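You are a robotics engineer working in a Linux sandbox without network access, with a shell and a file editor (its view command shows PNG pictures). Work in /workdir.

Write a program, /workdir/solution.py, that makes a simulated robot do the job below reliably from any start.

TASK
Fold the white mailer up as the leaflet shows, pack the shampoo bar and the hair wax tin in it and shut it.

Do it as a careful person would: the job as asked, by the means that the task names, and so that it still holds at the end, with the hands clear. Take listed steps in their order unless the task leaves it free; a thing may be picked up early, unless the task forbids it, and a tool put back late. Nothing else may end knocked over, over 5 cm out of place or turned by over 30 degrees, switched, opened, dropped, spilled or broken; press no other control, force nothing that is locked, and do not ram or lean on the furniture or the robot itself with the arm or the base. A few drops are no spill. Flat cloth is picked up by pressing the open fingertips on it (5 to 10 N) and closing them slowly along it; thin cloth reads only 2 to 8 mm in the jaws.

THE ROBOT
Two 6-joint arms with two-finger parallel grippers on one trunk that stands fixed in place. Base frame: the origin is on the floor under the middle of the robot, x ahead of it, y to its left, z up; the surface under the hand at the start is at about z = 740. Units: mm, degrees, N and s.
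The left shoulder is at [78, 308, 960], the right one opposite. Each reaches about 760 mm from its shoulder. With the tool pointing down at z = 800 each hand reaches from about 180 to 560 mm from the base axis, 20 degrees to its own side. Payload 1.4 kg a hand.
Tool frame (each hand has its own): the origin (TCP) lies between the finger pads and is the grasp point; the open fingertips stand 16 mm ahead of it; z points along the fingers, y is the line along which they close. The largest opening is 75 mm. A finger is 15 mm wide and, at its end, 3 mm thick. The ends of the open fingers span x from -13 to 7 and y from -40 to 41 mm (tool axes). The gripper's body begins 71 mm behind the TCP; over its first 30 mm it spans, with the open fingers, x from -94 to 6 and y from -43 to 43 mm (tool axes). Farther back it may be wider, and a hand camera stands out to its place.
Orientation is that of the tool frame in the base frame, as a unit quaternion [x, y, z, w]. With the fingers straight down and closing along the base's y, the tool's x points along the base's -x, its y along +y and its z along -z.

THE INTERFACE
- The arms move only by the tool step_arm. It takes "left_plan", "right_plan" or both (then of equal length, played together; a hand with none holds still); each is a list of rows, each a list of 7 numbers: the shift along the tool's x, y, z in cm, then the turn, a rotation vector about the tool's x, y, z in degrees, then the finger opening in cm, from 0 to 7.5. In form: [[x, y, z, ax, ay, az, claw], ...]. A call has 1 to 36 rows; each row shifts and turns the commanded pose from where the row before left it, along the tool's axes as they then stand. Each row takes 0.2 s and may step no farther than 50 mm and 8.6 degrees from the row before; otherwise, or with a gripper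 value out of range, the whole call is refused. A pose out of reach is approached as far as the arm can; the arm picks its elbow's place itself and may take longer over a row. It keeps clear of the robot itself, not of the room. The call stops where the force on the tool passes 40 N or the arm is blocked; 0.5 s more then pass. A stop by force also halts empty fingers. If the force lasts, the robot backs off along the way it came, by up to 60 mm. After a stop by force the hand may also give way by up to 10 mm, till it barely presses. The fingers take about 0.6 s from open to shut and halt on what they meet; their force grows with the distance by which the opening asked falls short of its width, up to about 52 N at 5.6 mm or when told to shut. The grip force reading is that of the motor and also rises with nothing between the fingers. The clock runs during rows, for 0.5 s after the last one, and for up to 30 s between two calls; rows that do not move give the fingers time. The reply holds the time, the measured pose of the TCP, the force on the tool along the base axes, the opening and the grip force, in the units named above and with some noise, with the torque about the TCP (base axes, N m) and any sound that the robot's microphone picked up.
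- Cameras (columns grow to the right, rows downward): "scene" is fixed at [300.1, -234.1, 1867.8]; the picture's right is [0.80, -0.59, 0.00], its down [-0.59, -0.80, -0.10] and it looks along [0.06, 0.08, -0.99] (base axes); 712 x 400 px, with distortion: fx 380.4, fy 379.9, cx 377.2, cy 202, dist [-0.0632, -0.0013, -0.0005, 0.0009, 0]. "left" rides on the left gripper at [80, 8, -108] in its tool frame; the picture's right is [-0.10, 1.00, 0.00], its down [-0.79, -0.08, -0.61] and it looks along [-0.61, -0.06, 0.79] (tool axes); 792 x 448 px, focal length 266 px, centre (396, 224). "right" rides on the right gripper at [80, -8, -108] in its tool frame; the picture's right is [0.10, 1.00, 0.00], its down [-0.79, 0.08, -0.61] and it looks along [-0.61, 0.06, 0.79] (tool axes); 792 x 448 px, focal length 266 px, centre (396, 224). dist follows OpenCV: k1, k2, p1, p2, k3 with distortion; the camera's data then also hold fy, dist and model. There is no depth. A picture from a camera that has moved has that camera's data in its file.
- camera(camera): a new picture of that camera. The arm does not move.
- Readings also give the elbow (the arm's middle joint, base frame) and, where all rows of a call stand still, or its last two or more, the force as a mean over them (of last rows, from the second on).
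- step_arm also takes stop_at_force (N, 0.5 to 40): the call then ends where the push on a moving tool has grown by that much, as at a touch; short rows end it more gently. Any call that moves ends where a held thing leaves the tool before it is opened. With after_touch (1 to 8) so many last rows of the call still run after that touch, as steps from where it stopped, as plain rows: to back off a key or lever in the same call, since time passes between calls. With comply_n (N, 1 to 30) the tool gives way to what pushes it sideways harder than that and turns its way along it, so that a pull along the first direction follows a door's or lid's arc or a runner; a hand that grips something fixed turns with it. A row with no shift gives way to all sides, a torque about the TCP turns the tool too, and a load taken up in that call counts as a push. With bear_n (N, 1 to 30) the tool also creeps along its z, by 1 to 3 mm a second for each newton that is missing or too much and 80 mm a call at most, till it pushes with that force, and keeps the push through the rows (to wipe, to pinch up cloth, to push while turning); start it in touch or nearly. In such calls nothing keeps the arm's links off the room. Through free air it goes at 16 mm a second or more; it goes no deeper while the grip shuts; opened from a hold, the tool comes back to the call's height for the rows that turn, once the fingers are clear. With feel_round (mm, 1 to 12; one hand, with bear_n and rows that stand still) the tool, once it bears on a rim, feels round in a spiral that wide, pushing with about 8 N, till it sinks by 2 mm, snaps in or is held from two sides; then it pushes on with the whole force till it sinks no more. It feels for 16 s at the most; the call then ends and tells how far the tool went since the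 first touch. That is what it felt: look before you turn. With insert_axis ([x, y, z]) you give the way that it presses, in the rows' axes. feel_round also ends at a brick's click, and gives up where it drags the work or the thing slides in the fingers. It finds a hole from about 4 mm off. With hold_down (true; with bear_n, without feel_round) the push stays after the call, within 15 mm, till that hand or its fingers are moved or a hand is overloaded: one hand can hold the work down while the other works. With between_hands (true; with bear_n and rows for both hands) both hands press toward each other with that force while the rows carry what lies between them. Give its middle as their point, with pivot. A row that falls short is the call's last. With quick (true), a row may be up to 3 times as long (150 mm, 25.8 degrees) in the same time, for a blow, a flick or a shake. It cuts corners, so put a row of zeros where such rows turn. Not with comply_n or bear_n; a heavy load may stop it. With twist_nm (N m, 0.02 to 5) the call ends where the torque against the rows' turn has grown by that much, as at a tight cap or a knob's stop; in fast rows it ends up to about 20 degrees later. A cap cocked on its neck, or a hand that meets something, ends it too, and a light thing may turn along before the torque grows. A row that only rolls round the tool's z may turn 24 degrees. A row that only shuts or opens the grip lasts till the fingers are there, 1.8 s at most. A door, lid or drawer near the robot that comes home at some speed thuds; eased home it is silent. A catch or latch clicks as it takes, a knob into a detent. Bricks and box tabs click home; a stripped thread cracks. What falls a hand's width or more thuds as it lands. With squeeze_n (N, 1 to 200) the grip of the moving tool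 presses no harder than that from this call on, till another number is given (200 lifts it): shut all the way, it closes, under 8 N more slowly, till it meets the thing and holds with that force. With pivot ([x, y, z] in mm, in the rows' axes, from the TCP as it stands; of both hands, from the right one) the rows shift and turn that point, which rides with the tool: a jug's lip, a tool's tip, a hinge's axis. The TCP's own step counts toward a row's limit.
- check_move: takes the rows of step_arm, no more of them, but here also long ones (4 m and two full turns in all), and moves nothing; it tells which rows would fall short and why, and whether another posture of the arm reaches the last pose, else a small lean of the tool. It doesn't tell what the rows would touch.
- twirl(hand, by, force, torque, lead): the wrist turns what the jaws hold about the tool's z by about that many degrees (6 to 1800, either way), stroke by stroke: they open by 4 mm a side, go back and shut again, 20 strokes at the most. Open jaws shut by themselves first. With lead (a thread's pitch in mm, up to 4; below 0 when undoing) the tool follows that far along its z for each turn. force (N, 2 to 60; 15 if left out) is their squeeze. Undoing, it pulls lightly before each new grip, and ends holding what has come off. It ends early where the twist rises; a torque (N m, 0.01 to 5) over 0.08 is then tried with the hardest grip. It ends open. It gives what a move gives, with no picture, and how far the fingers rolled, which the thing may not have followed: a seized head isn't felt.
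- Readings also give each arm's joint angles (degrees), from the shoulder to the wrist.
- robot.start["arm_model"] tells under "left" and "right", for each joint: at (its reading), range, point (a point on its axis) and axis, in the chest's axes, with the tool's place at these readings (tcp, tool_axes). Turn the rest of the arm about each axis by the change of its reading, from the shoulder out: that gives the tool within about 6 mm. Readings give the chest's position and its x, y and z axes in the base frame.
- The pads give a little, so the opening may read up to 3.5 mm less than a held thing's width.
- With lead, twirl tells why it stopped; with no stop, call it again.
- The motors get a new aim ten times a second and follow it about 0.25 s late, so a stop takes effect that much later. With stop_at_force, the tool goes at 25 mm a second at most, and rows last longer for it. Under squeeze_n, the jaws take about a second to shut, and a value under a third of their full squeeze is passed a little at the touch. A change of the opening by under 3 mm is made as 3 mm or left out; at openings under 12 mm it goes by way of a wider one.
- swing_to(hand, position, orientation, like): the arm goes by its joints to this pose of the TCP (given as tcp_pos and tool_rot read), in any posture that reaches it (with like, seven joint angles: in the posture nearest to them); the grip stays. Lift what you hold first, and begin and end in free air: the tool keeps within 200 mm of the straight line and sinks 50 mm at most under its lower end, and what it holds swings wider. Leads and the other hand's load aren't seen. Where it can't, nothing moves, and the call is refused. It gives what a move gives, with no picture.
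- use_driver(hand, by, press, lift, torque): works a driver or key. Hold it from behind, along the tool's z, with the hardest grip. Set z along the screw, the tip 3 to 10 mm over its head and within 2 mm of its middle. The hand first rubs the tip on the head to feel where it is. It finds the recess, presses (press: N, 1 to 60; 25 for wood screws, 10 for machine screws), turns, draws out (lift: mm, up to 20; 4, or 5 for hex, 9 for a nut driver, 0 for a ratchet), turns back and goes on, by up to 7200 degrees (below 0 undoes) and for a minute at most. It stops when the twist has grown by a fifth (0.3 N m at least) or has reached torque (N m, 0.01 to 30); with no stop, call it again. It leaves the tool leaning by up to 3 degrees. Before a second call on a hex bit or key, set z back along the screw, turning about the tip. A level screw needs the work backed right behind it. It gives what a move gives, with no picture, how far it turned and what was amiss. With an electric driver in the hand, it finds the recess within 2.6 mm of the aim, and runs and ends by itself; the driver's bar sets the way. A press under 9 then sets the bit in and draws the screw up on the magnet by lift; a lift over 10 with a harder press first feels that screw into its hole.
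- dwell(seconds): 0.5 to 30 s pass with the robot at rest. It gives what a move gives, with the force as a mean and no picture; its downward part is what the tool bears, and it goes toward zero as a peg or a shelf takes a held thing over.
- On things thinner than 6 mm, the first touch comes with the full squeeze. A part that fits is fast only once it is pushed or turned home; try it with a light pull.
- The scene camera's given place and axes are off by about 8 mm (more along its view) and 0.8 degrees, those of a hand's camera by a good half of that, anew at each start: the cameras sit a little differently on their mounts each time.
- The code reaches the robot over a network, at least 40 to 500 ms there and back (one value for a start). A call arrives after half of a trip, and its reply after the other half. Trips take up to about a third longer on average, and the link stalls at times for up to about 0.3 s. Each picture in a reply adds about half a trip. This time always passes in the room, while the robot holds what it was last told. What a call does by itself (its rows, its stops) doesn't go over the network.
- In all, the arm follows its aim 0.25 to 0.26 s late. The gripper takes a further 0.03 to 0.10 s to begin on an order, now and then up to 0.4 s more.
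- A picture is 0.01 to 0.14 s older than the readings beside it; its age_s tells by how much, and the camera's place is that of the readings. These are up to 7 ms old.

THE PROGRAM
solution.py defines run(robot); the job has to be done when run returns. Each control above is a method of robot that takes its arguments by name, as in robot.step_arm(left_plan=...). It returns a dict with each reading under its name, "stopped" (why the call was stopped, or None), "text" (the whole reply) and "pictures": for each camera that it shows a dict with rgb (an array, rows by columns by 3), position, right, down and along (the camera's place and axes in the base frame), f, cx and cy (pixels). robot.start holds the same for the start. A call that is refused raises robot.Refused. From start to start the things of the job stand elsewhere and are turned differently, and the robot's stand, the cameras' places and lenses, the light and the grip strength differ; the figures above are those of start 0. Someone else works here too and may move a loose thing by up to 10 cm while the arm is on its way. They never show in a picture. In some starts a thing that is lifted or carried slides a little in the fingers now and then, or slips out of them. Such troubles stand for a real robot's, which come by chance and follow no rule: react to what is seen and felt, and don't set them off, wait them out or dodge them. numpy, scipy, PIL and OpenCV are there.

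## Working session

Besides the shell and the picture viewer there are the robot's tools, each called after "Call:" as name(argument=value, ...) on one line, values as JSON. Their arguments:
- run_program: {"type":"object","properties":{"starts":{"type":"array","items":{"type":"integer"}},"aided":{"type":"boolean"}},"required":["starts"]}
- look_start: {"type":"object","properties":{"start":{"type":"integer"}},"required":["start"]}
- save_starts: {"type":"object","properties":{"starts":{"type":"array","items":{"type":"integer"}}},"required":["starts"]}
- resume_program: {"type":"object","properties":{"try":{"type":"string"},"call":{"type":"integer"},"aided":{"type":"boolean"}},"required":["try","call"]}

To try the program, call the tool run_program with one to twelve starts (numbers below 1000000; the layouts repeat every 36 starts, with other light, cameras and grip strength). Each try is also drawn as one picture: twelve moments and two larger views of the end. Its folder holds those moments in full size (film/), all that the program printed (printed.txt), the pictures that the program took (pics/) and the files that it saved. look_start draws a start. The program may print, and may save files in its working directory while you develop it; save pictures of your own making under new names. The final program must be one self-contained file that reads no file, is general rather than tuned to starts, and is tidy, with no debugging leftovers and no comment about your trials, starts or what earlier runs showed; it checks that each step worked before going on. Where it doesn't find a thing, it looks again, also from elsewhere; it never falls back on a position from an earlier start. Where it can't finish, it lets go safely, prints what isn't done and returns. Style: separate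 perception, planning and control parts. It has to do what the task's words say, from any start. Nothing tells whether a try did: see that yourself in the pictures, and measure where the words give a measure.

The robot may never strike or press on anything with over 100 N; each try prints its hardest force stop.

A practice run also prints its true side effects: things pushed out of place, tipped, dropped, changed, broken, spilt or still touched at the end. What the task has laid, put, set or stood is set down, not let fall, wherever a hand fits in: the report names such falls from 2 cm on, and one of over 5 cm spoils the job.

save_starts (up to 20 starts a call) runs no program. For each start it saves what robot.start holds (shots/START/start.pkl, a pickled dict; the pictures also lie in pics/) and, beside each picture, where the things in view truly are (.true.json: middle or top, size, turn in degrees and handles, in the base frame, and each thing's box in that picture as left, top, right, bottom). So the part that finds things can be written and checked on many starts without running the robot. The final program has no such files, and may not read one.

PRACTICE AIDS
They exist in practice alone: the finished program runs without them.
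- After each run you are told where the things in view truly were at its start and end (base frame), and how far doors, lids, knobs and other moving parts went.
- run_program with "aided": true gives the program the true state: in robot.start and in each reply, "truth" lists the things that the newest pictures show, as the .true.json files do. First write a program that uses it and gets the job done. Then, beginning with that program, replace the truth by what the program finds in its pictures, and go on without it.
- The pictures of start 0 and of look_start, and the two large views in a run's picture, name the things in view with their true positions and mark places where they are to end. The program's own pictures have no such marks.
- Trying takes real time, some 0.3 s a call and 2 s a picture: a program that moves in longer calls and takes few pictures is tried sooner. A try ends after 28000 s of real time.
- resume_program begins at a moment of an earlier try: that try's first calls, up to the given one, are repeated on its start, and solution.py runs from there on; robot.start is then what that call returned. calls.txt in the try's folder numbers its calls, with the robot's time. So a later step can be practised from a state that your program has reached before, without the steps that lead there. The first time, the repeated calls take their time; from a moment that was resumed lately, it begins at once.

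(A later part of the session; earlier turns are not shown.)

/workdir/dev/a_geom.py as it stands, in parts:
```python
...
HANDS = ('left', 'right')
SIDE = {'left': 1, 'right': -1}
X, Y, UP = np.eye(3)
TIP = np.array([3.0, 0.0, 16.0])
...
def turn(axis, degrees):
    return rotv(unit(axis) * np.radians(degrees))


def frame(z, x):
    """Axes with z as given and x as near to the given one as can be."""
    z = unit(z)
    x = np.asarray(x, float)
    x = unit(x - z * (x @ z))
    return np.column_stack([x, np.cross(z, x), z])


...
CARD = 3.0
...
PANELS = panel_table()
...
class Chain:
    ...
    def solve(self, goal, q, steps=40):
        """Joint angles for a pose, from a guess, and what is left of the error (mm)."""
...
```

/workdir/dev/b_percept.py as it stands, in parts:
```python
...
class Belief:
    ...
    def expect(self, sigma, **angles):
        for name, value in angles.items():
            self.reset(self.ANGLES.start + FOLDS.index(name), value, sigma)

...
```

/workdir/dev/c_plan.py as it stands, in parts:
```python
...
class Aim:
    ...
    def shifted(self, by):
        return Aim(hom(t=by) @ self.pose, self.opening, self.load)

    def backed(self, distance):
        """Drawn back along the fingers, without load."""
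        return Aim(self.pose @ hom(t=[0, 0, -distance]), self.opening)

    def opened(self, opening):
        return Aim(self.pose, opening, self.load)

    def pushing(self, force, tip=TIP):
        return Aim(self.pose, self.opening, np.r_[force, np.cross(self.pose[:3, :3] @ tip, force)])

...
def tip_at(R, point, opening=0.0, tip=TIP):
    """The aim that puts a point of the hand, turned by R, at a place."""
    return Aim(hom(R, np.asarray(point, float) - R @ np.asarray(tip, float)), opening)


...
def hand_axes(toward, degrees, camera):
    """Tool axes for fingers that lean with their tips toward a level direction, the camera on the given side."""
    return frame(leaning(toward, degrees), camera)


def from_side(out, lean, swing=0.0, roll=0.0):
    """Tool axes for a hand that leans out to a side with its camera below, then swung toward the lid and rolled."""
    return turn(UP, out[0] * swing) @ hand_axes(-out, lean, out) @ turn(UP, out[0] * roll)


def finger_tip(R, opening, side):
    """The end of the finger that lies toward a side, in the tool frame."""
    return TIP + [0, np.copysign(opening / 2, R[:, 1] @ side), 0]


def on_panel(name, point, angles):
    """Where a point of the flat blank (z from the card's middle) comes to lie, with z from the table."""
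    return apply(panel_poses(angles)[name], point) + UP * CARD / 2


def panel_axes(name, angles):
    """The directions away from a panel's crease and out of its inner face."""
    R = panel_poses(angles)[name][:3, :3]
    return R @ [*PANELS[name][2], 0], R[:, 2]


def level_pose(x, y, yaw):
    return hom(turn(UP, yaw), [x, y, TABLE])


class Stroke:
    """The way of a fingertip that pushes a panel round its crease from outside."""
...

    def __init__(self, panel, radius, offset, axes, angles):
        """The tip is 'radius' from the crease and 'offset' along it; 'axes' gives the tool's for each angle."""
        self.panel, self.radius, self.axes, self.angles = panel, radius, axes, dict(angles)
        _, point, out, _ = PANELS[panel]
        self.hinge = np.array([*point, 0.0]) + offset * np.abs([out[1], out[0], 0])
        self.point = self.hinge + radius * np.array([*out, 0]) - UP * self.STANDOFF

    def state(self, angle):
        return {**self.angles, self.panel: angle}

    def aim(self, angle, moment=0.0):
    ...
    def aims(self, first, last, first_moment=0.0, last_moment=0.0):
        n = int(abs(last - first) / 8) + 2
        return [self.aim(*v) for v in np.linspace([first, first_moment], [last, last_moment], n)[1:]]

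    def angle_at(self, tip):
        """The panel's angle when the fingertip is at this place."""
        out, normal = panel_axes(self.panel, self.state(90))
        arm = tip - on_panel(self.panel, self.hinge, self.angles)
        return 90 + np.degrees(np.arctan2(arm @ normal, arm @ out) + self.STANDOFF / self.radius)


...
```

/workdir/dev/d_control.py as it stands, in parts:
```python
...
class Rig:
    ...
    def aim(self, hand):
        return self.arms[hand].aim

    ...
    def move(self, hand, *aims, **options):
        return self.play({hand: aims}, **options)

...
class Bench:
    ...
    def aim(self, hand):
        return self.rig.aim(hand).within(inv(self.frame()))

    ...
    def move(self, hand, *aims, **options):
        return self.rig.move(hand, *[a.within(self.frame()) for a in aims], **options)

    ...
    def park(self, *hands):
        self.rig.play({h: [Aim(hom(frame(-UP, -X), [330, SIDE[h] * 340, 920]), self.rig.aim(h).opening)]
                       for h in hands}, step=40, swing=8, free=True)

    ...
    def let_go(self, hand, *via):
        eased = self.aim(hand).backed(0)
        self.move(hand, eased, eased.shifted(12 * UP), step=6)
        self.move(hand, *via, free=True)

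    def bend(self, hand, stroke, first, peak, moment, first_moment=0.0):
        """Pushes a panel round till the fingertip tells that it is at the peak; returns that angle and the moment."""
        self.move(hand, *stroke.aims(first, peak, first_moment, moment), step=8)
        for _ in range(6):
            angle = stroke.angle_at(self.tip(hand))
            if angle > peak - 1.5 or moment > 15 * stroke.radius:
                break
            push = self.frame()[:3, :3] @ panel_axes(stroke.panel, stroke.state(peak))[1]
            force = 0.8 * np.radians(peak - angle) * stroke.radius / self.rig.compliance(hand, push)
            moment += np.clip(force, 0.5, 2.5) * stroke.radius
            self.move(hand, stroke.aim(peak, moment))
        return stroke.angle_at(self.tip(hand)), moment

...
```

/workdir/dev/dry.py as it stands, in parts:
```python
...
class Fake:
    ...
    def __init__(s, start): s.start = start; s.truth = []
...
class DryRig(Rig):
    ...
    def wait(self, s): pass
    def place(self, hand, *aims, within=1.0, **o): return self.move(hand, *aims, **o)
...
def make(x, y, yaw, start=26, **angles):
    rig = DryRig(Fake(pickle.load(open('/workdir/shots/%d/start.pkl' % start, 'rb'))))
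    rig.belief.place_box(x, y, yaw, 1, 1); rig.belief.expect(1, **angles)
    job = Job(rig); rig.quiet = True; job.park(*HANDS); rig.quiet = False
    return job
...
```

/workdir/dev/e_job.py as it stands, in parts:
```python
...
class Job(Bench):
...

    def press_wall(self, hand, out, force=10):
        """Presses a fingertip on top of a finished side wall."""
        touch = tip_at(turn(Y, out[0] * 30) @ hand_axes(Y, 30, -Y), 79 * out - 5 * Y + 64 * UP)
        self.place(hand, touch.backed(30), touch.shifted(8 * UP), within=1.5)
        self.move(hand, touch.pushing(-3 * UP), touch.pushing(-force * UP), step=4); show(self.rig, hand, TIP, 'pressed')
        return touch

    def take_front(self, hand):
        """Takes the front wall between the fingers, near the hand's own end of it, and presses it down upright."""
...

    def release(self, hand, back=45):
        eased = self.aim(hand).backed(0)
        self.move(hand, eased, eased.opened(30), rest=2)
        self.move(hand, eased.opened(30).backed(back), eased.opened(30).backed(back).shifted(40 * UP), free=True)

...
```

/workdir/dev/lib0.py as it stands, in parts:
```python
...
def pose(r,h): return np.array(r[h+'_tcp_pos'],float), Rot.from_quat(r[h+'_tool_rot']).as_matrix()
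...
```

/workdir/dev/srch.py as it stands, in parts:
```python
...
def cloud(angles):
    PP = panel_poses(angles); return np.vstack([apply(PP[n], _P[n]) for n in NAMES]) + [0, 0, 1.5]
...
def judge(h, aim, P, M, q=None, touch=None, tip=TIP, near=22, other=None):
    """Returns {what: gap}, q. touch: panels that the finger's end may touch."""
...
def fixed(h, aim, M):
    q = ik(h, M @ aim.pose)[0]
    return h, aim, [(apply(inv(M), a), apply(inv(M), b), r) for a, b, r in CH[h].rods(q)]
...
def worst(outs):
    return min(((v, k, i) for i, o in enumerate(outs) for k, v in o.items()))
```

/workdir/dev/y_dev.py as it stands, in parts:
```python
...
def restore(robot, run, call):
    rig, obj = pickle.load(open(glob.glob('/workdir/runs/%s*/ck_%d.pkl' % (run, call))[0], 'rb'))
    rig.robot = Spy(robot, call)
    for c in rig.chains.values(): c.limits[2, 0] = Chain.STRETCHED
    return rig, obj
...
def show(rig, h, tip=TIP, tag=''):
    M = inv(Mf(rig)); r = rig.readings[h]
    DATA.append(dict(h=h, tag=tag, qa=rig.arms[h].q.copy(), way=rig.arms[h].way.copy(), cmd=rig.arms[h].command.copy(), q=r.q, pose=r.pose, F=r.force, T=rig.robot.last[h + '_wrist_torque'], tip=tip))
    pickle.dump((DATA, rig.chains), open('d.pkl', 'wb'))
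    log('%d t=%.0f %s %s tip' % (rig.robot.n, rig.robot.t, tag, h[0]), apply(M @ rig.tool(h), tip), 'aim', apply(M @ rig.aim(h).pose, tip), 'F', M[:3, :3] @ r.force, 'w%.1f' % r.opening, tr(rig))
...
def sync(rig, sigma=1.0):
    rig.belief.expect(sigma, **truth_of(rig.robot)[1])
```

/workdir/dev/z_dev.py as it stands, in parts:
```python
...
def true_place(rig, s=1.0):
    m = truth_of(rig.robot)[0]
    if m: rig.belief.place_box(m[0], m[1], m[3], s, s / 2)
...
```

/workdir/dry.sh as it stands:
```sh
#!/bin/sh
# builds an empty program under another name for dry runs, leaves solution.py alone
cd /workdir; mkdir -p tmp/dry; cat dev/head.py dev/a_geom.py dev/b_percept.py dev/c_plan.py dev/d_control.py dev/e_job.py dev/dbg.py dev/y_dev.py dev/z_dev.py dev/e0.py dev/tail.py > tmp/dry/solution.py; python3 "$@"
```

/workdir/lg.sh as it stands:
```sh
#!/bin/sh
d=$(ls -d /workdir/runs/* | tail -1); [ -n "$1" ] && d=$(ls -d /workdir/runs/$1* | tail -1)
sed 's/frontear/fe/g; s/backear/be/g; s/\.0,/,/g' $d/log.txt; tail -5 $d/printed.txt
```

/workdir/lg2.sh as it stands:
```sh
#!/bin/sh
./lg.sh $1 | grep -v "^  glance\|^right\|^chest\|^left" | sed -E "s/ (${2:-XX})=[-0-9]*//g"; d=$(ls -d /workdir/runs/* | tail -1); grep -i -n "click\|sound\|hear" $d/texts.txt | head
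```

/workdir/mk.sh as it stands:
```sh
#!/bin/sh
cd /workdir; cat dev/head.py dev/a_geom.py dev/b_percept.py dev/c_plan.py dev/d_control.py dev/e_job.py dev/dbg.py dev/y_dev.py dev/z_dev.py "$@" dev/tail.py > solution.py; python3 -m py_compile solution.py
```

View /workdir/runs/066_start26/film.png

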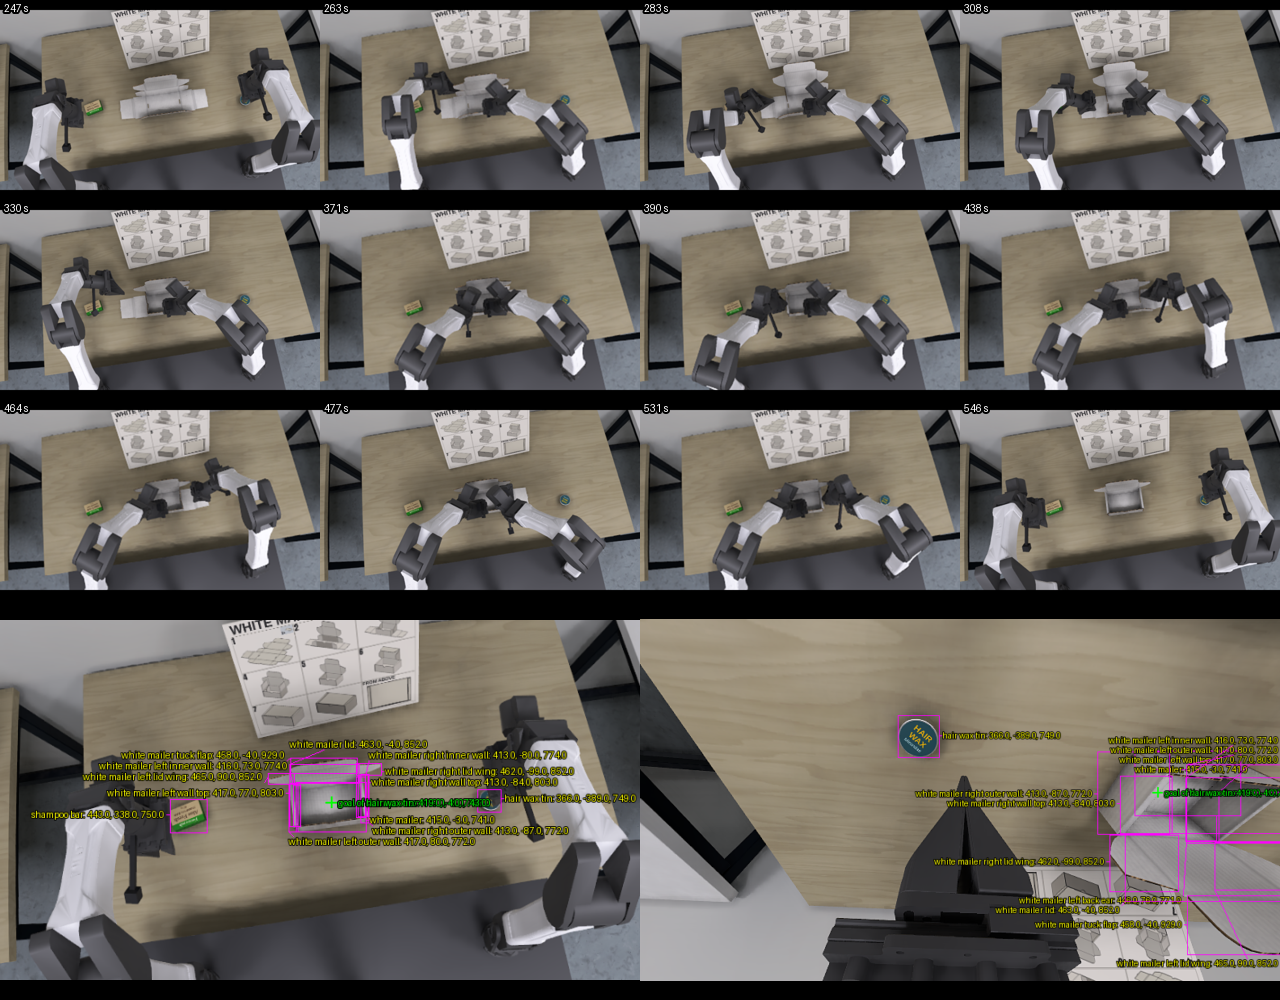

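```bash
cd /workdir; cat dev/srch.py
```

```text
"""Fast clearance and joint margin of poses, for choosing orientations."""
import sys, pickle, itertools; sys.path.insert(0, '/workdir')
import solution as S
from solution import *
START = pickle.load(open('/workdir/shots/26/start.pkl', 'rb'))
CH = {h: Chain(START, h) for h in HANDS}
_P = {n: (lambda g: g[inside(PANELS[n][3], g)])(np.mgrid[-214:215:7., -113:267:7.].reshape(2, -1).T) for n in NAMES}
_P = {n: np.vstack([np.c_[g, np.zeros(len(g))], EDGE_AT[EDGE_PANEL == i]]) for i, (n, g) in enumerate(_P.items())}
LAB = np.concatenate([[i] * len(_P[n]) for i, n in enumerate(NAMES)])
def cloud(angles):
    PP = panel_poses(angles); return np.vstack([apply(PP[n], _P[n]) for n in NAMES]) + [0, 0, 1.5]
_E = {}
def planes(h, w):
    k = (h, round(w / 2))
    if k not in _E:
        H = hand_hulls(h, w)
        _E[k] = ([np.unique(np.round(ConvexHull(p).equations, 4), axis=0) for p in H], np.vstack([hull_points(p, 9)[0] for p in H]), np.vstack(H[10:]))
    return _E[k]
def dist(h, T, w, P):
    Yp = apply(inv(T), P); D = np.array([(Yp @ E[:, :3].T + E[:, 3]).max(1) for E in planes(h, w)[0]])
    return D.min(0), D.argmin(0)
def seg(P, a, b):
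    d = b - a; u = np.clip((P - a) @ d / (d @ d), 0, 1)
    return np.linalg.norm(P - a - u[:, None] * d, axis=1)
def ik(h, T, q=None):
    c = CH[h]; best = None
    for q0 in ([q] if q is not None else []) + [rest_posture(c, T)]:
        q1, short = c.solve(T, q0, 60)
        m = np.degrees(np.minimum(q1 - c.limits[:, 0], c.limits[:, 1] - q1))
        if best is None or m.min() - short > best[1]: best = (q1, m.min() - short, int(m.argmin()) + 1)
        if short < 1: break
    return best
def judge(h, aim, P, M, q=None, touch=None, tip=TIP, near=22, other=None):
    """Returns {what: gap}, q. touch: panels that the finger's end may touch."""
    T, w = aim.pose, aim.opening; out = {}
    q, m, j = ik(h, M @ T, q); out['j%d' % j] = m - 5
    if m < -5: return out, q
    t = apply(T, tip); r = np.linalg.norm(P - t, axis=1); k = r < 260
    own = np.isin(LAB, [NAMES.index(n) for n in touch or []])
    k &= ~(own & (r < near))
    d, part = dist(h, T, w, P[k]); d = d - 1.5 + 7 * own[k] * (part < 10)
    i = d.argmin(); out['%s-%s' % (PARTS[part[i]], NAMES[LAB[k][i]])] = d[i]
    rods = [(apply(inv(M), a), apply(inv(M), b), r) for a, b, r in CH[h].rods(q)]
    out['rod-box'] = min((seg(P, a, b) - r).min() for a, b, r in rods)
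    C = apply(T, planes(h, w)[1]); far = np.linalg.norm(C - t, axis=1) > 45
    out['table'] = min(C[far, 2].min(), min(min(a[2], b[2]) - r for a, b, r in rods))
    B = apply(M, C); bm = lambda B: np.linalg.norm(np.maximum(0, np.c_[B[:, 0] - 175, 795 - B[:, 2], B[:, 2] - 925]), axis=1).min()
    out['beam'] = min([bm(B)] + [bm(apply(M, a + np.linspace(0, 1, 8)[:, None] * (b - a))) - r for a, b, r in rods]) - 5
    if other:
        oh, oa, orods = other
        out['hands'] = dist(oh, oa.pose, oa.opening, C)[0].min() - 8
        OC = apply(oa.pose, planes(oh, oa.opening)[1])
        out['rods'] = min([(seg(C, a, b) - r).min() for a, b, r in orods] + [(seg(OC, a, b) - r).min() for a, b, r in rods] + [(seg(a + np.linspace(0, 1, 8)[:, None] * (b - a), c, d) - r - r2).min() for a, b, r in rods for c, d, r2 in orods]) - 8
    return out, q
def fixed(h, aim, M):
    q = ik(h, M @ aim.pose)[0]
    return h, aim, [(apply(inv(M), a), apply(inv(M), b), r) for a, b, r in CH[h].rods(q)]
def az(a): return np.array([np.cos(np.radians(a)), np.sin(np.radians(a)), 0])
def orient(shank, lean, roll):
    """shank: azimuth to which the body leans; roll 0 = camera down, 180 = camera up."""
    return hand_axes(-az(shank), lean, az(shank)) @ turn(UP, roll)
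def worst(outs):
    return min(((v, k, i) for i, o in enumerate(outs) for k, v in o.items()))
```

```bash
cd /workdir; sed -i "s#sys.path.insert(0, '/workdir')#sys.path.insert(0, '/workdir/tmp/dry')#" dev/srch.py; cat > tmp/s1.py <<'E'
exec(open('/workdir/dev/srch.py').read())
M=level_pose(412,0,-90)
base=dict(front=90,back=90,lid=5,tuck=55)
for t in 'LR': base.update({'outer'+t:90,'top'+t:90,'inner'+t:90,'backear'+t:90,'frontear'+t:90})
out=-X; h='left'
holder=fixed('right', tip_at(hand_axes(-X,28,X),[44,-51.5,33],3), M)
import itertools
for ang,lid in ((0,5),(30,16),(90,8),(130,0),(160,-4)):
    A={**base,'wingL':ang,'lid':lid}; P=cloud(A); res=[]
    for lean,swing,roll in itertools.product((45,60,75),(-60,-40,-20,0,20),(0,45,90,135)):
        st=Stroke('wingL',36,112.5+46,lambda a: from_side(out,lean,swing,roll),A)
        o,q=judge(h,st.aim(ang),P,M,touch=['wingL'],other=holder)
        res.append((worst([o]),lean,swing,roll))
    res.sort(reverse=True); print(ang,[('%.0f %s'%r[0][:2],*r[1:]) for r in res[:12]])
E
time ./dry.sh tmp/s1.py
```

```text
0 [('12 f0-wingL', 75, -40, 90), ('11 f0-wingL', 75, -20, 90), ('9 f0-wingL', 75, -20, 135), ('9 f0-wingL', 60, 0, 135), ('8 j5', 75, 0, 45), ('8 j5', 75, 0, 90), ('8 j5', 75, 0, 135), ('7 f0-wingL', 60, 0, 45), ('7 f0-wingL', 75, -20, 45), ('7 f0-wingL', 60, -40, 90), ('6 j4', 45, 20, 45), ('6 f0-wingL', 45, 20, 0)]
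30 [('16 f0-wingL', 60, 0, 90), ('15 j4', 45, 20, 45), ('15 f0-wingL', 60, 0, 135), ('15 f0-wingL', 60, 0, 45), ('14 f0-wingL', 45, 0, 90), ('13 f0-wingL', 75, -20, 45), ('12 hands', 45, 20, 135), ('12 j4', 45, 20, 90), ('11 f0-wingL', 45, 0, 45), ('11 j6', 75, -20, 135), ('11 f0-wingL', 75, -20, 90), ('11 f0-wingL', 45, -20, 90)]
90 [('19 f0-wingL', 75, -20, 90), ('19 f0-wingL', 75, -20, 45), ('18 f0-wingL', 60, -20, 90), ('17 f0-wingL', 60, -40, 90), ('16 hands', 60, -20, 45), ('15 f0-wingL', 60, 0, 90), ('15 f0-wingL', 60, 0, 45), ('14 j4', 60, 20, 135), ('14 f0-wingL', 45, 0, 90), ('13 f0-wingL', 60, -60, 90), ('13 j4', 75, -40, 45), ('10 f0-lid', 60, 20, 45)]
130 [('14 f0-lid', 75, -20, 90), ('13 f0-lid', 75, -20, 45), ('11 f0-lid', 60, -20, 90), ('9 j4', 75, -40, 90), ('9 hands', 75, -40, 45), ('8 f0-lid', 75, 0, 135), ('8 f1-tuck', 60, -20, 45), ('7 hands', 60, 0, 135), ('7 f0-lid', 45, 0, 135), ('7 hands', 60, -40, 90), ('6 hands', 75, 0, 0), ('6 hands', 45, -20, 135)]
160 [('10 f0-lid', 75, -40, 90), ('8 f0-lid', 75, -40, 45), ('3 f1-lid', 45, -20, 135), ('3 f0-lid', 60, -20, 135), ('2 hands', 75, -20, 0), ('2 hands', 60, -40, 90), ('2 f1-lid', 75, 0, 0), ('2 hands', 75, -60, 90), ('1 f1-lid', 75, -20, 45), ('1 j6', 75, -20, 135), ('1 hands', 75, -40, 0), ('-0 hands', 60, -40, 45)]
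real	0m3.831s
user	0m3.806s
sys	0m0.091s
```

```bash
cd /workdir; cat > tmp/s2.py <<'E'
exec(open('/workdir/dev/srch.py').read())
M=level_pose(412,0,-90)
base=dict(front=90,back=90,lid=5)
for t in 'LR': base.update({'outer'+t:90,'top'+t:90,'inner'+t:90,'backear'+t:90,'frontear'+t:90})
out=-X; h='left'
holder=fixed('right', tip_at(hand_axes(-X,28,X),[44,-51.5,33],3), M)
def pinch(A,psi,x,r,cam):
    up,n=panel_axes('tuck',A)
    R=frame(-up*np.cos(np.radians(psi))-out*np.sin(np.radians(psi)),cam*out)
    return tip_at(R,on_panel('tuck',out*x+(212+r)*Y,A),3)
for psi in (30,45,60,75):
  for cam in (1,-1):
    for lid in (5,-8):
      L=[];q=None
      for ang in (0,30,60,90,110):
        A={**base,'tuck':ang,'lid':lid}; P=cloud(A)
        o,q=judge(h,pinch(A,psi,38,20,cam),P,M,q,touch=['tuck'],near=70,other=holder); L.append('%.0f %s'%worst([o])[:2]+' '+str([('%s %.0f'%kv) for kv in o.items() if kv[0][0]=='j'][0]))
      print(psi,cam,lid,L)
print('closing')
base.update(wingL=92,wingR=92)
import itertools
holder=fixed('right', tip_at(from_side(X,50),[77,-5,64],0), M)
for psi,cam in itertools.product((25,35,45),(1,-1)):
    L=[];q=None
    for th,ph,lam,w in ((5,58,0,60),(20,80,0,60),(30,100,0,55),(38,112,4,42),(50,112,16,40),(68,112,34,40)):
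        A={**base,'tuck':ph,'lid':th}; P=cloud(A)
        R=turn(X,lam)@hand_axes(-out,psi,cam*out); tip=finger_tip(R,w,-Y)
        a=tip_at(R,on_panel('tuck',[0,212+34,-3],A),w,tip)
        o,q=judge(h,a,P,M,q,touch=['tuck','lid'],tip=tip,near=55,other=holder); L.append('%.0f %s'%worst([o])[:2]+' '+str([('%s %.0f'%kv) for kv in o.items() if kv[0][0]=='j'][0]))
    print(psi,cam,L)
E
time ./dry.sh tmp/s2.py
```

```text
30 1 5 ['12 f0-lid j4 30', '12 hands j6 53', '-3 hands j3 26', '-143 j4 j4 -143', '-532 j3 j3 -532']
30 1 -8 ['-3 j4 j4 -3', '12 f0-lid j6 53', '2 hands j3 40', '-16 hands j4 2', '-219 j4 j4 -219']
30 -1 5 ['2 j6 j6 2', '4 j6 j6 4', '-1 hands j6 12', '-168 j4 j4 -168', '-440 j3 j3 -440']
30 -1 -8 ['4 j6 j6 4', '3 j6 j6 3', '1 hands j6 8', '-2 j4 j4 -2', '-226 j4 j4 -226']
45 1 5 ['11 f0-lid j4 44', '4 hands j3 45', '-2 hands j3 21', '-177 j4 j4 -177', '-511 j3 j3 -511']
45 1 -8 ['11 f0-lid j4 18', '11 f0-lid j6 51', '2 hands j3 34', '-5 hands j4 -3', '-243 j4 j4 -243']
45 -1 5 ['3 j6 j6 3', '4 hands j6 6', '2 hands j6 14', '-105 j4 j4 -105', '-306 j4 j4 -306']
45 -1 -8 ['5 j6 j6 5', '5 j6 j6 5', '5 hands j6 11', '0 j4 j4 0', '-133 j4 j4 -133']
60 1 5 ['11 f0-lid j5 29', '4 hands j5 39', '-0 hands j4 21', '-151 j4 j4 -151', '-402 j3 j3 -402']
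60 1 -8 ['11 f0-lid j5 25', '11 f0-lid j5 34', '2 hands j3 33', '-4 j4 j4 -4', '-185 j4 j4 -185']
60 -1 5 ['1 j6 j6 1', '6 j6 j6 6', '6 f3-wingL j6 15', '-45 j4 j4 -45', '-150 j4 j4 -150']
60 -1 -8 ['2 j6 j6 2', '4 j6 j6 4', '6 f3-wingL j6 11', '-2 f2-wingL j4 5', '-60 j4 j4 -60']
75 1 5 ['12 f0-lid j5 14', '5 hands j5 21', '0 hands j4 14', '-88 j4 j4 -88', '-207 j4 j4 -207']
75 1 -8 ['11 j5 j5 11', '12 f0-lid j5 17', '3 hands j5 23', '-3 j4 j4 -3', '-99 j4 j4 -99']
75 -1 5 ['-27 j6 j6 -27', '-4 f3-wingL j6 -0', '-6 f2-wingL j6 12', '-5 f2-wingL j4 -4', '-58 j4 j4 -58']
75 -1 -8 ['-35 j6 j6 -35', '-4 j6 j6 -4', '-6 f2-wingL j6 7', '-5 f2-wingL j4 10', '-6 f2-wingL j4 -5']
closing
25 1 ['3 hands j4 14', '0 hands j4 27', '-2 hands j4 34', '-4 hands j4 43', '-4 hands j4 63', '5 f0-front j3 43']
25 -1 ['-4 j6 j6 -4', '-7 j6 j6 -7', '-10 j6 j6 -10', '-13 j6 j6 -13', '-16 j6 j6 -16', '-11 j6 j6 -11']
35 1 ['3 hands j4 27', '2 hands j4 38', '-1 hands j4 45', '-1 hands j4 54', '1 hands j3 55', '4 f0-front j3 36']
35 -1 ['-3 j6 j6 -3', '-5 j6 j6 -5', '-7 j6 j6 -7', '-9 j6 j6 -9', '-9 j6 j6 -9', '-4 j6 j6 -4']
45 1 ['5 hands j4 39', '3 hands j5 45', '8 hands j5 45', '13 hands j5 48', '18 hands j3 48', '4 f0-front j3 30']
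45 -1 ['-3 j6 j6 -3', '-5 j6 j6 -5', '-8 j6 j6 -8', '-10 j6 j6 -10', '-7 j6 j6 -7', '-3 f2-outerL j6 -2']
real	0m2.293s
user	0m2.392s
sys	0m0.058s
```

```bash
cd /workdir; python3 - <<'E'
p='dev/c_plan.py'; s=open(p).read()
s=s.replace('''    def __init__(self, panel, radius, offset, axes, angles):
        """The tip is 'radius' from the crease and 'offset' along it; 'axes' gives the tool's for each angle."""
        self.panel, self.radius, self.axes, self.angles = panel, radius, axes, dict(angles)
''','''    def __init__(self, panel, radius, offset, axes, angles, yielding=lambda angle: {}):
        """The tip is 'radius' from the crease and 'offset' along it. For each angle 'axes' gives the tool's
        axes and 'yielding' the angles of other creases that give way."""
        self.panel, self.radius, self.axes, self.angles, self.yielding = panel, radius, axes, dict(angles), yielding
''').replace('''        return {**self.angles, self.panel: angle}
''','''        return {**self.angles, **self.yielding(angle), self.panel: angle}
''').replace('''    def angle_at(self, tip):
        """The panel's angle when the fingertip is at this place."""
        out, normal = panel_axes(self.panel, self.state(90))
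        arm = tip - on_panel(self.panel, self.hinge, self.angles)
        return 90 + np.degrees(np.arctan2(arm @ normal, arm @ out) + self.STANDOFF / self.radius)
''','''    def angle_at(self, tip, near):
        """The panel's angle, somewhere near the given one, when the fingertip is at this place."""
        out, normal = panel_axes(self.panel, self.state(near))
        arm = tip - on_panel(self.panel, self.hinge, self.state(near))
        return near + np.degrees(np.arctan2(arm @ normal, arm @ out) + self.STANDOFF / self.radius)
''')
open(p,'w').write(s)
p='dev/d_control.py'; s=open(p).read()
s=s.replace("stroke.angle_at(self.tip(hand))","stroke.angle_at(self.tip(hand), peak)")
open(p,'w').write(s)
p='dev/e_job.py'; s=open(p).read()
s+='''
    def fold_wing(self, hand, tag, out, peak=158):
        wing, angles = 'wing' + tag, self.belief.angles()
        axes = lambda angle: from_side(out, *[np.interp(angle, [0, 90, 160], v) for v in ([62, 68, 75], [2, -20, -36], [90, 85, 85])])
        yielding = lambda angle: {'lid': angles['lid'] + np.interp(angle, [0, 15, 40, 90, 160], [0, 10, 6, 0, -7])}
        stroke = Stroke(wing, 36, 158, axes, angles, yielding)
        ready = stroke.aim(0).shifted(12 * Y)
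        self.place(hand, ready.shifted(50 * out + 10 * UP), ready, step=30, within=2)
        self.move(hand, *stroke.aims(0, 16, 0, 140), *stroke.aims(16, 40, 140, 100), step=8); show(self.rig, hand, TIP, 'wing40')
        reached, moment = self.bend(hand, stroke, 40, peak, 100, 100); show(self.rig, hand, TIP, 'reached %.0f M %.0f' % (reached, moment))
        self.rig.wait(7)
        self.move(hand, *stroke.aims(peak, 96, moment, 0), step=10)
        away = self.aim(hand).backed(0)
        self.move(hand, away.shifted(25 * out), away.shifted(70 * out + 10 * UP), free=True)
        self.see_angle(wing, 92)

    def crease_tuck(self, hand, out, peak=72):
        angles = self.belief.angles()

        def pinch(lid, tuck, opening=0):
            state = {**angles, 'lid': lid, 'tuck': tuck}
            R = frame(-panel_axes('tuck', state)[0] * np.cos(0.9) - out * np.sin(0.9), out)
            aim = tip_at(R, on_panel('tuck', 36 * out + 226 * Y, state), opening)
            aim.state = state
            return aim

        grip = pinch(angles['lid'], 0, 30)
        self.place(hand, grip.backed(60), grip, step=30, within=2)
        self.move(hand, grip.opened(0), squeeze_n=30, rest=4); show(self.rig, hand, TIP, 'pinched')
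        path = [pinch(angles['lid'] - 8 * min(u, 0.3) / 0.3, u * peak) for u in np.linspace(0, 1, 10)[1:]]
        self.move(hand, *path, rest=8); show(self.rig, hand, TIP, 'creased')
        eased = pinch(angles['lid'], peak / 2)
        self.move(hand, *path[-2:4:-1], eased)
        self.release(hand, 50)
        self.see_angle('tuck', peak / 2)

    def shut_lid(self, hand, out):
        angles = self.belief.angles()
        axes = lambda lean: turn(X, lean) @ hand_axes(-out, 45, out)

        def folding(lid, tuck, lid_moment, tuck_moment, opening=75):
            state = {**angles, 'lid': lid, 'tuck': tuck}
            point = on_panel('tuck', 8 * out + 246 * Y - CARD / 2 * UP, state)
            R = axes(max(lid + tuck / 2 - 90, 0))
            levers = [np.cross(X, point - on_panel(name, [0, PANELS[name][1][1], 0], state))[1:] for name in ('lid', 'tuck')]
            force = np.r_[0, np.linalg.solve(levers, [lid_moment, tuck_moment])]
            tip = finger_tip(R, opening, -Y)
            aim = tip_at(R, point, opening, tip).pushing(force, tip)
            aim.state = state
            return aim

        def pressing(lid, lean, opening, force):
            state = {**angles, 'lid': lid, 'tuck': 90}
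            tip = finger_tip(axes(lean), opening, Y)
            aim = tip_at(axes(lean), on_panel('lid', 8 * out + 178 * Y - CARD / 2 * UP, state), opening, tip)
            aim = aim.pushing(force * panel_axes('lid', state)[1], tip)
            aim.state = state
            return aim

        lid, tuck = angles['lid'], angles['tuck']
        touch = folding(lid, tuck, 0, 0)
        off = -panel_axes('tuck', angles)[1]
        self.place(hand, touch.shifted(25 * off + 80 * out), touch.shifted(12 * off), step=30, within=2)
        for a in (touch, folding(lid + 8, tuck + 12, 130, 40), folding(lid + 14, 75, 200, 130), folding(28, 95, 170, 130, 65), folding(36, 116, 150, 130, 50)):
            self.move(hand, a, step=6); show(self.rig, hand, finger_tip(self.aim(hand).pose[:3, :3], a.opening, -Y), 'folding')
        for a in (folding(40, 116, 150, 75, 38), folding(54, 116, 150, 75, 38), folding(68, 116, 150, 75, 38)):
            self.move(hand, a, step=6); show(self.rig, hand, finger_tip(self.aim(hand).pose[:3, :3], a.opening, -Y), 'lowering')
        self.checkpoint()
        for a in (pressing(70, 20, 44, 2), pressing(73, 5, 60, 2.5), pressing(82, 0, 70, 3), pressing(91, 0, 70, 4), pressing(91, 0, 70, 9)):
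            self.move(hand, a, step=6); show(self.rig, hand, finger_tip(self.aim(hand).pose[:3, :3], a.opening, Y), 'pressing')
        self.rig.wait(8)
        self.let_go(hand, self.aim(hand).backed(70))

    def close_up(self):
        for hand in HANDS:
            holder, tag, out = HANDS[hand == 'left'], hand[0].upper(), -SIDE[hand] * X
            self.take_front(holder)
            self.glance(hand)
            self.fold_wing(hand, tag, out)
            if hand == 'right':
                self.checkpoint()
                self.crease_tuck(hand, out)
            self.release(holder)
        self.checkpoint()
        touch = self.press_wall(holder, -out, 18, 80.5)
        self.shut_lid(hand, out)
        self.let_go(holder, touch.backed(70))
'''
s=s.replace("def press_wall(self, hand, out, force=10):","def press_wall(self, hand, out, force=10, x=78):").replace("79 * out - 5 * Y + 64 * UP","x * out - 5 * Y + 64 * UP")
open(p,'w').write(s)
E
cat > tmp/d3.py <<'E'
exec(open('/workdir/dev/dry.py').read())
A=dict(front=90,back=90,lid=5)
for t in 'LR': A.update({'outer'+t:90,'top'+t:90,'inner'+t:90,'backear'+t:90,'frontear'+t:90})
job = make(414,0,-90,**A)
job.rig.robot.last={'text':''}
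job.close_up()
E
cat > dev/e9.py <<'E'
def run(robot):
    rig, _ = restore(robot, '066', 273)
    job = self = Job(rig); sync(rig); true_place(rig)
    self.close_up()
    self.park(*HANDS); self.glance('left', 'right', 'scene'); self.checkpoint()
E
time ./dry.sh tmp/d3.py | uniq
```

```text
close_up/fold_wing:1230 margin 25 l j5@5 | r:rod-tuck 2@2
close_up/take_front:1190 margin 27 l j5@0 | l:body-wingL 1@2 l:body-tuck 3@0
close_up/take_front:1191 margin 62 l j3@0 | l:body-wingL 1@0
close_up/take_front:1192 margin 58 l j3@1 | l:body-wingL 1@0
close_up/fold_wing:1229 margin 24 r j4@0 | r:f4-tuck -3@0 r:f1-wingR 6@0
close_up/fold_wing:1230 margin 25 r j5@5 | l:body-wingL -10@2 l:rod-tuck -9@2
fold_wing/bend:938     margin 21 r j4@14 | l:body-wingL -5@0 l:rod-tuck -4@0
close_up/fold_wing:1233 margin 24 r j4@0 | l:body-wingL 2@7
close_up/crease_tuck:1249 margin 26 r j5@0 | l:body-wingL 1@1
close_up/crease_tuck:1252 margin 24 r j4@8 | r:f1-tuck -2@0 l:rod-tuck 2@4 l:body-wingL 5@0
close_up/crease_tuck:1254 margin 32 r j3@0 | l:rod-tuck -3@3 r:f1-tuck -2@2 l:body-wingL 1@3
crease_tuck/release:1197 margin 43 r j3@0 | r:f0-tuck -4@1
close_up/release:1197  margin 62 l j3@0 | l:rod-tuck -3@0 l:body-wingL 1@0
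close_up/release:1198  margin 52 l j4@1 | l:body-wingL 2@0
close_up/press_wall:1181 margin 40 l j3@0 | l:f3-tuck 0@0
shut_lid/let_go:933    margin 52 r j5@1 | r:f4-wingR -2@1 r:f4-tuck -0@1
shut_lid/let_go:934    margin 48 r j5@0 | r:f1-wingR -6@0 r:f3-wingR -4@0 r:f4-tuck -3@0 r:f3-tuck -1@0
real	0m19.224s
user	0m19.262s
sys	0m0.139s
```

```bash
cd /workdir; python3 - <<'E'
p='dev/e_job.py'; s=open(p).read()
s=s.replace('''    def release(self, hand, back=45):''','''    def take_side(self, hand):
        """Takes the finished side wall between the fingers and presses it down."""
        grip = tip_at(hand_axes(Y, 40, -Y), [-SIDE[hand] * 80, -16, 38], 35)
        self.place(hand, grip.backed(45).shifted(30 * UP), grip.backed(45), grip, step=30, within=2)
        self.move(hand, grip.opened(0), squeeze_n=25, rest=4)
        self.move(hand, grip.opened(0).pushing(-20 * UP)); show(self.rig, hand, TIP, 'side')

    def release(self, hand, back=45):''')
s=s.replace('''            self.take_front(holder)
            self.glance(hand)
            self.fold_wing''','''            self.take_side(holder)
            self.glance(hand)
            self.fold_wing''')
s=s.replace("""        self.rig.wait(8)
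        self.let_go(hand, self.aim(hand).backed(70))""","""        self.rig.wait(8)
        self.belief.expect(3, lid=90, tuck=90)
        self.let_go(hand, self.aim(hand).backed(70))""")
s=s.replace("""        self.move(hand, *path[-2:4:-1], eased)
""","""        self.move(hand, *path[-2:4:-1], eased)
        self.belief.expect(5, tuck=peak / 2)
""")
s=s.replace("""        self.move(hand, *stroke.aims(peak, 96, moment, 0), step=10)
""","""        self.move(hand, *stroke.aims(peak, 96, moment, 0), step=10)
        self.belief.expect(5, **{wing: 92})
""")
open(p,'w').write(s)
E
time ./dry.sh tmp/d3.py | uniq
```

```text
close_up/take_side:1199 margin 48 r j3@0 | r:f1-topR -5@0 r:f1-innerR -5@0 r:f1-outerR -5@0
close_up/take_side:1200 margin 44 r j3@0 | r:f1-topR -5@0 r:f1-innerR -5@0 r:f1-outerR -5@0
close_up/fold_wing:1237 margin 25 l j5@5 | r:f1-topR -5@0 r:f1-innerR -5@0 r:f1-outerR -5@0
fold_wing/bend:938     margin 21 l j4@14 | r:f1-topR -5@0 r:f1-innerR -5@0 r:f1-outerR -5@0
close_up/fold_wing:1240 margin 24 l j4@0 | r:f1-topR -5@0 r:f1-innerR -5@0 r:f1-outerR -5@0
close_up/release:1204  margin 48 r j3@0 | r:f1-topR -5@0 r:f1-innerR -5@0 r:f1-outerR -5@0
close_up/take_side:1199 margin 48 l j3@0 | l:f1-topL -5@0 l:f1-innerL -5@0 l:f1-outerL -5@0 l:f3-wingL -3@0
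close_up/take_side:1200 margin 44 l j3@0 | l:f1-topL -5@0 l:f1-innerL -5@0 l:f1-outerL -5@0 l:f3-wingL -3@0
close_up/fold_wing:1237 margin 25 r j5@5 | l:f2-wingL -6@2 l:f1-topL -5@0 l:f1-innerL -5@0 l:f1-outerL -5@0 l:f3-wingL -4@0
fold_wing/bend:938     margin 21 r j4@14 | l:f1-topL -5@0 l:f1-innerL -5@0 l:f1-outerL -5@0 l:f3-wingL -4@1 l:f2-wingL -4@0
close_up/fold_wing:1240 margin 24 r j4@0 | l:f1-topL -5@0 l:f1-innerL -5@0 l:f1-outerL -5@0 l:f3-wingL -3@7
close_up/crease_tuck:1257 margin 26 r j5@0 | l:f1-topL -5@1 l:f1-innerL -5@1 l:f1-outerL -5@1 l:f3-wingL -3@1
close_up/crease_tuck:1260 margin 24 r j4@8 | l:f1-topL -5@0 l:f1-innerL -5@0 l:f1-outerL -5@0 l:f3-wingL -2@0
close_up/crease_tuck:1262 margin 32 r j3@0 | l:f1-topL -5@0 l:f1-innerL -5@0 l:f1-outerL -5@0 l:f3-wingL -3@3
close_up/release:1204  margin 48 l j3@0 | l:f1-topL -5@0 l:f1-innerL -5@0 l:f1-outerL -5@0 l:f3-wingL -3@0
real	0m17.422s
user	0m17.196s
sys	0m0.157s
```

```bash
cd /workdir; sed -i 's/grip = tip_at(hand_axes(Y, 40, -Y), \[-SIDE\[hand\] \* 80, -16, 38\], 35)/grip = tip_at(hand_axes(Y, 50, -Y), [-SIDE[hand] * 80, -18, 40], 35)/' dev/e_job.py;  ./dry.sh tmp/d3.py | sed -E 's/ [lr]:f1-(top|inner|outer)[LR] -5@[0-9]//g' | uniq; ./mk.sh dev/e9.py
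```

```text
close_up/take_side:1198 margin 30 r j4@0 | r:beam 1@0
close_up/take_side:1199 margin 39 r j3@0 |
close_up/take_side:1200 margin 35 r j3@0 |
close_up/fold_wing:1237 margin 25 l j5@5 |
fold_wing/bend:938     margin 21 l j4@14 |
close_up/fold_wing:1240 margin 24 l j4@0 |
close_up/release:1204  margin 39 r j3@0 |
close_up/release:1205  margin 35 r j3@0 | r:beam 2@0
close_up/take_side:1198 margin 32 l j3@0 | l:f1-front -1@2 l:beam 2@0
close_up/take_side:1199 margin 39 l j3@0 | l:f1-frontearL -2@0 l:f1-front -1@0
close_up/take_side:1200 margin 35 l j3@0 | l:f1-frontearL -2@0 l:f1-front -1@0
close_up/fold_wing:1237 margin 25 r j5@5 | l:f1-frontearL -2@0 l:f1-front -1@0
fold_wing/bend:938     margin 21 r j4@14 | l:f1-frontearL -2@0 l:f1-front -1@0
close_up/fold_wing:1240 margin 24 r j4@0 | l:f1-frontearL -2@0 l:f1-front -1@0
close_up/crease_tuck:1257 margin 26 r j5@0 | l:f1-frontearL -2@1 l:f1-front -1@1
close_up/crease_tuck:1260 margin 24 r j4@8 | r:f1-tuck -2@6 l:f1-frontearL -2@0 l:f1-front -1@0
close_up/crease_tuck:1262 margin 32 r j3@0 | l:f1-frontearL -2@0 l:f1-front -1@0
close_up/release:1204  margin 39 l j3@0 | l:f1-frontearL -2@0 l:f1-front -1@0
close_up/release:1205  margin 35 l j3@0 | l:beam 2@0
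```

Call:
resume_program(try="066_start26", call=273, aided=true)

```text
start 26: the program ran to its end; ended at 710 s after 84 calls; force stops 0; side effects: none; picture: runs/067_start26/film.png
truly, at the start (base frame, mm): white mailer middle [343.0, -45.0, 741.0], turned -167.0 degrees; shampoo bar middle [443.0, 338.0, 750.0], turned 104.0 degrees; white mailer inside top [344.0, -49.0, 743.0], turned -167.0 degrees; hair wax tin middle [366.0, -389.0, 749.0], turned 51.0 degrees; white mailer front wall middle [325.0, 35.0, 741.0], turned to 0.0 degrees (shut 90.0, open 0.0); white mailer left front ear middle [425.0, 56.0, 741.0], turned to -0.0 degrees (shut 90.0, open 0.0); white mailer right front ear middle [225.0, 12.0, 741.0], turned to -0.0 degrees (shut 90.0, open 0.0); white mailer lid middle [378.0, -203.0, 741.0], turned to -0.0 degrees (shut 90.0, open 0.0); white mailer right lid wing middle [286.0, -224.0, 741.0], turned to 0.0 degrees (shut 90.0, open 0.0); white mailer tuck flap middle [395.0, -278.0, 741.0], turned to -0.0 degrees (shut 90.0, open 0.0); white mailer back wall middle [361.0, -125.0, 741.0], turned to -0.0 degrees (shut 90.0, open 0.0); white mailer right back ear middle [260.0, -146.0, 741.0], turned to 0.0 degrees (shut 90.0, open 0.0); white mailer left outer wall middle [454.0, -20.0, 741.0], turned to -0.0 degrees (shut 90.0, open 0.0); white mailer right outer wall middle [232.0, -69.0, 741.0], turned to -0.0 degrees (shut 90.0, open 0.0); white mailer left lid wing middle [470.0, -183.0, 741.0], turned to 0.0 degrees (shut 90.0, open 0.0); white mailer left wall top middle [487.0, -13.0, 741.0], turned to -0.0 degrees (shut 90.0, open 0.0)
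truly, at the end (base frame, mm): white mailer middle [368.0, -61.0, 742.0], turned 148.0 degrees; shampoo bar middle [443.0, 338.0, 750.0], turned 104.0 degrees; white mailer inside top [366.0, -64.0, 743.0], turned 148.0 degrees; hair wax tin middle [366.0, -389.0, 749.0], turned 51.0 degrees; white mailer left lid wing middle [428.0, -128.0, 849.0], turned to 50.2 degrees (shut 90.0, open 0.0); white mailer lid middle [346.0, -96.0, 852.0], turned to 9.1 degrees (shut 90.0, open 0.0); white mailer tuck flap middle [353.0, -85.0, 927.0], turned to -0.3 degrees (shut 90.0, open 0.0); white mailer back wall middle [341.0, -104.0, 772.0], turned to 90.9 degrees (shut 90.0, open 0.0); white mailer left wall top middle [436.0, -103.0, 802.0], turned to 94.8 degrees (shut 90.0, open 0.0); white mailer left outer wall middle [439.0, -105.0, 772.0], turned to 89.6 degrees (shut 90.0, open 0.0); white mailer left inner wall middle [433.0, -101.0, 772.0], turned to 84.5 degrees (shut 90.0, open 0.0); white mailer right lid wing middle [266.0, -46.0, 852.0], turned to 0.3 degrees (shut 90.0, open 0.0); white mailer right wall top middle [300.0, -18.0, 803.0], turned to 82.9 degrees (shut 90.0, open 0.0); white mailer right outer wall middle [297.0, -16.0, 772.0], turned to 89.6 degrees (shut 90.0, open 0.0); white mailer front wall middle [396.0, -17.0, 772.0], turned to 89.5 degrees (shut 90.0, open 0.0)
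truly, parts that move: white mailer front wall turns from 90 (shut) to 0 (open) degrees: 0 at the start, 0 to 91 on the way, 89.5 at the end; white mailer left front ear turns from 90 (shut) to 0 (open) degrees: -0 at the start, -8.9 to 162 on the way, 89.5 at the end; white mailer right front ear turns from 90 (shut) to 0 (open) degrees: -0 at the start, -8.9 to 159.4 on the way, 89.5 at the end; white mailer lid turns from 90 (shut) to 0 (open) degrees: -0 at the start, -0 to 22 on the way, 9.1 at the end; white mailer right lid wing turns from 90 (shut) to 0 (open) degrees: 0 at the start, -8.6 to 0.3 on the way, 0.3 at the end; white mailer tuck flap turns from 90 (shut) to 0 (open) degrees: -0 at the start, -1.3 to 0.9 on the way, -0.3 at the end; white mailer back wall turns from 90 (shut) to 0 (open) degrees: -0 at the start, -0 to 91.3 on the way, 90.9 at the end; white mailer right back ear turns from 90 (shut) to 0 (open) degrees: 0 at the start, -8 to 157.2 on the way, 89.5 at the end
```

```bash
cd /workdir; ./lg2.sh "" "feL|feR|beL|beR|outerL|outerR|innerL|innerR|topL|topR"
```

```text
  !! STOP 278 None ["right hand out of reach, approached as far as the arm can: row 12 (row 12: the arm would meet the robot's body; short by 3.0 mm and 1.0 degrees)"]
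278 t=556 side r tip [ 76.6 -24.1  34.8] aim [ 76.6 -24.1  34.8] F [ 0.2  1.  15.2] w8.7 T[414, -2, 742, -91, 0] front=90 wingR=-1 back=90 lid=5
281 t=563 wing40 l tip [-100.3   25.3  107.1] aim [-101.6   23.3  103.5] F [-2.4  8.  -1.9] w0.0 T[413, -2, 742, -91, 0] wingL=16 wingR=-1 front=90
282 t=566 reached 186 M 100 l tip [-47.6  55.  118.1] aim [-39.8  37.7 108.6] F [-1.9  4.  -1. ] w0.0 T[412, -2, 742, -90, 0] wingL=34 lid=15 front=90 wingR=-1
  see 288 wingL 17.1 T[411, -2, 741, -89, 0] wingL=17 front=90 wingR=-1 back=91
  !! STOP 290 None ["right hand out of reach, approached as far as the arm can: row 1 (row 1: the arm would meet the robot's body; short by 17.0 mm and 0.0 degrees)"]
  !! STOP 296 None ["left hand out of reach, approached as far as the arm can: row 14 (row 14: the arm would meet the robot's body; short by 4.0 mm and 1.0 degrees)"]
296 t=596 side l tip [-107.9  -55.1    1.4] aim [-107.9  -55.1    1.4] F [ 2.   0.1 13.4] w0.0 T[407, -32, 757, -104, 17] front=84 back=89 wingR=-2 lid=7
302 t=606 wing40 r tip [126.5 -11.4  67.3] aim [101.6  22.3 102.4] F [ 0.7 -0.6 -2. ] w8.7 T[398, -99, 860, -119, 64] front=89 wingR=-1 back=90 lid=7 tuck=-1
  !! margin right -0 joint 4 aim 14
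  !! margin right -1 joint 4 aim 0
  !! margin right -2 joint 4 aim 0
  !! margin right -2 joint 4 aim 0
306 t=613 reached 194 M 370 r tip [69.2 53.  74.6] aim [ 39.8  36.4 108.1] F [ 1.6 -1.1 -1.4] w8.7 T[479, -80, 880, -124, 65] front=89 wingR=-1 back=90 lid=7
  !! margin right -2 joint 4 aim 0
  see 312 wingR -1.4 T[395, -143, 881, -121, 62] front=89 wingR=-1 back=90 lid=7 tuck=-1 wingL=52
checkpoint 312
317 t=638 pinched r tip [ 51.6  35.1 145.5] aim [ 36.   38.7 175.2] F [-0.3 -0.2 -0.4] w2.7 T[387, -120, 743, -118, 2] lid=4 back=90 wingL=52
  !! margin right 0 joint 3 aim 8
318 t=643 creased r tip [ 44.4  36.5 148.7] aim [ 36.   41.  166.6] F [1.1 0.4 4.7] w2.7 T[507, -160, 777, -109, 44] wingR=-3 tuck=1 lid=21 back=91 front=90 wingL=50
  !! margin right 1 joint 3 aim 0
  see 324 tuck -1.2 T[490, -155, 742, -113, 0] tuck=-1 lid=9 front=90 wingL=50 back=91
  !! STOP 326 None ["left hand out of reach, approached as far as the arm can: row 1 (row 1: the arm would meet the robot's body; short by 16.0 mm and 0.0 degrees)"]
checkpoint 326
331 t=663 pressed l tip [-74.6 -52.9  -7.6] aim [-80.5  -5.   64. ] F [-0.   3.9 19.3] w0.0 T[499, -171, 742, -117, 0] front=90 wingL=50 back=91 lid=9 tuck=-1
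336 t=670 folding r tip [ 19.9  26.4 143.7] aim [  8.   30.4 194.5] F [-2.2  9.7  1.3] w74.5 T[477, -169, 743, -129, 2] lid=12 tuck=-1 front=90 wingL=50 back=91
337 t=672 folding r tip [ 26.5  -6.  132.7] aim [  8.    5.5 188. ] F [-3.6  8.5  0.7] w74.5 T[450, -164, 748, -145, 7] lid=13 tuck=-1 wingL=50 front=90 back=91
338 t=674 folding r tip [ 40.9 -34.2  94.5] aim [  8.  -23.2 150.1] F [-0.8  3.4  0.6] w74.5 T[416, -142, 747, -168, 6] lid=11 wingL=50 back=91 front=90
339 t=676 folding r tip [ 42.8 -35.6  77.9] aim [  8.  -26.8 131.7] F [-0.4  2.2 -0.2] w65.4 T[412, -137, 748, -172, 7] back=91 lid=12 wingL=50 front=90
340 t=677 folding r tip [ 44.7 -32.9  60.7] aim [  8.  -26.2 112.3] F [-1.7  3.6 -0.4] w50.5 T[411, -136, 750, -172, 10] back=91 front=90 lid=11 wingL=50
341 t=678 lowering r tip [ 44.6 -42.5  57.3] aim [  8.  -29.5 106.9] F [-1.1  4.1 -2. ] w40.3 T[407, -131, 752, -176, 12] back=91 front=90 lid=11 wingL=50
342 t=680 lowering r tip [ 48.6 -54.5  38.1] aim [  8.  -37.9  86.2] F [-1.4  1.6 -1.5] w37.2 T[385, -80, 743, 150, 2] wingL=50 front=90 back=91 lid=11
343 t=681 lowering r tip [ 52.1 -54.7  21.1] aim [  8.  -41.   64.1] F [0.6 1.1 3.2] w37.2 T[373, -64, 742, 147, 0] wingL=50 front=90 back=91 lid=10
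checkpoint 343
344 t=683 pressing r tip [ 49.8 -42.9  31.7] aim [  8.  -11.   85.2] F [ 3.3 -4.7  2.4] w44.5 T[373, -63, 742, 147, 0] wingL=50 front=90 back=91 lid=10
345 t=684 pressing r tip [ 53.9 -46.8  25.5] aim [  8.  -12.1  82. ] F [ 1.3 -2.5  1.3] w60.0 T[373, -63, 742, 147, 0] front=90 wingL=50 back=91 lid=10
346 t=685 pressing r tip [ 56.9 -49.6  15.5] aim [  8.  -14.4  72. ] F [ 1.1 -3.2  0.4] w69.9 T[373, -63, 742, 147, 0] back=91 front=90 wingL=50 lid=10
347 t=686 pressing r tip [ 62.4 -52.2   4. ] aim [  8.  -15.1  61.7] F [-0.7 -2.4 -1.3] w69.9 T[373, -63, 742, 147, 0] front=90 back=91 wingL=50 lid=10
348 t=688 pressing r tip [ 66.7 -56.4   0.7] aim [  8.  -15.1  61.7] F [-3.1  2.3  3.7] w69.9 T[373, -63, 742, 147, 0] front=90 back=91 wingL=50 lid=10
checkpoint 357
```

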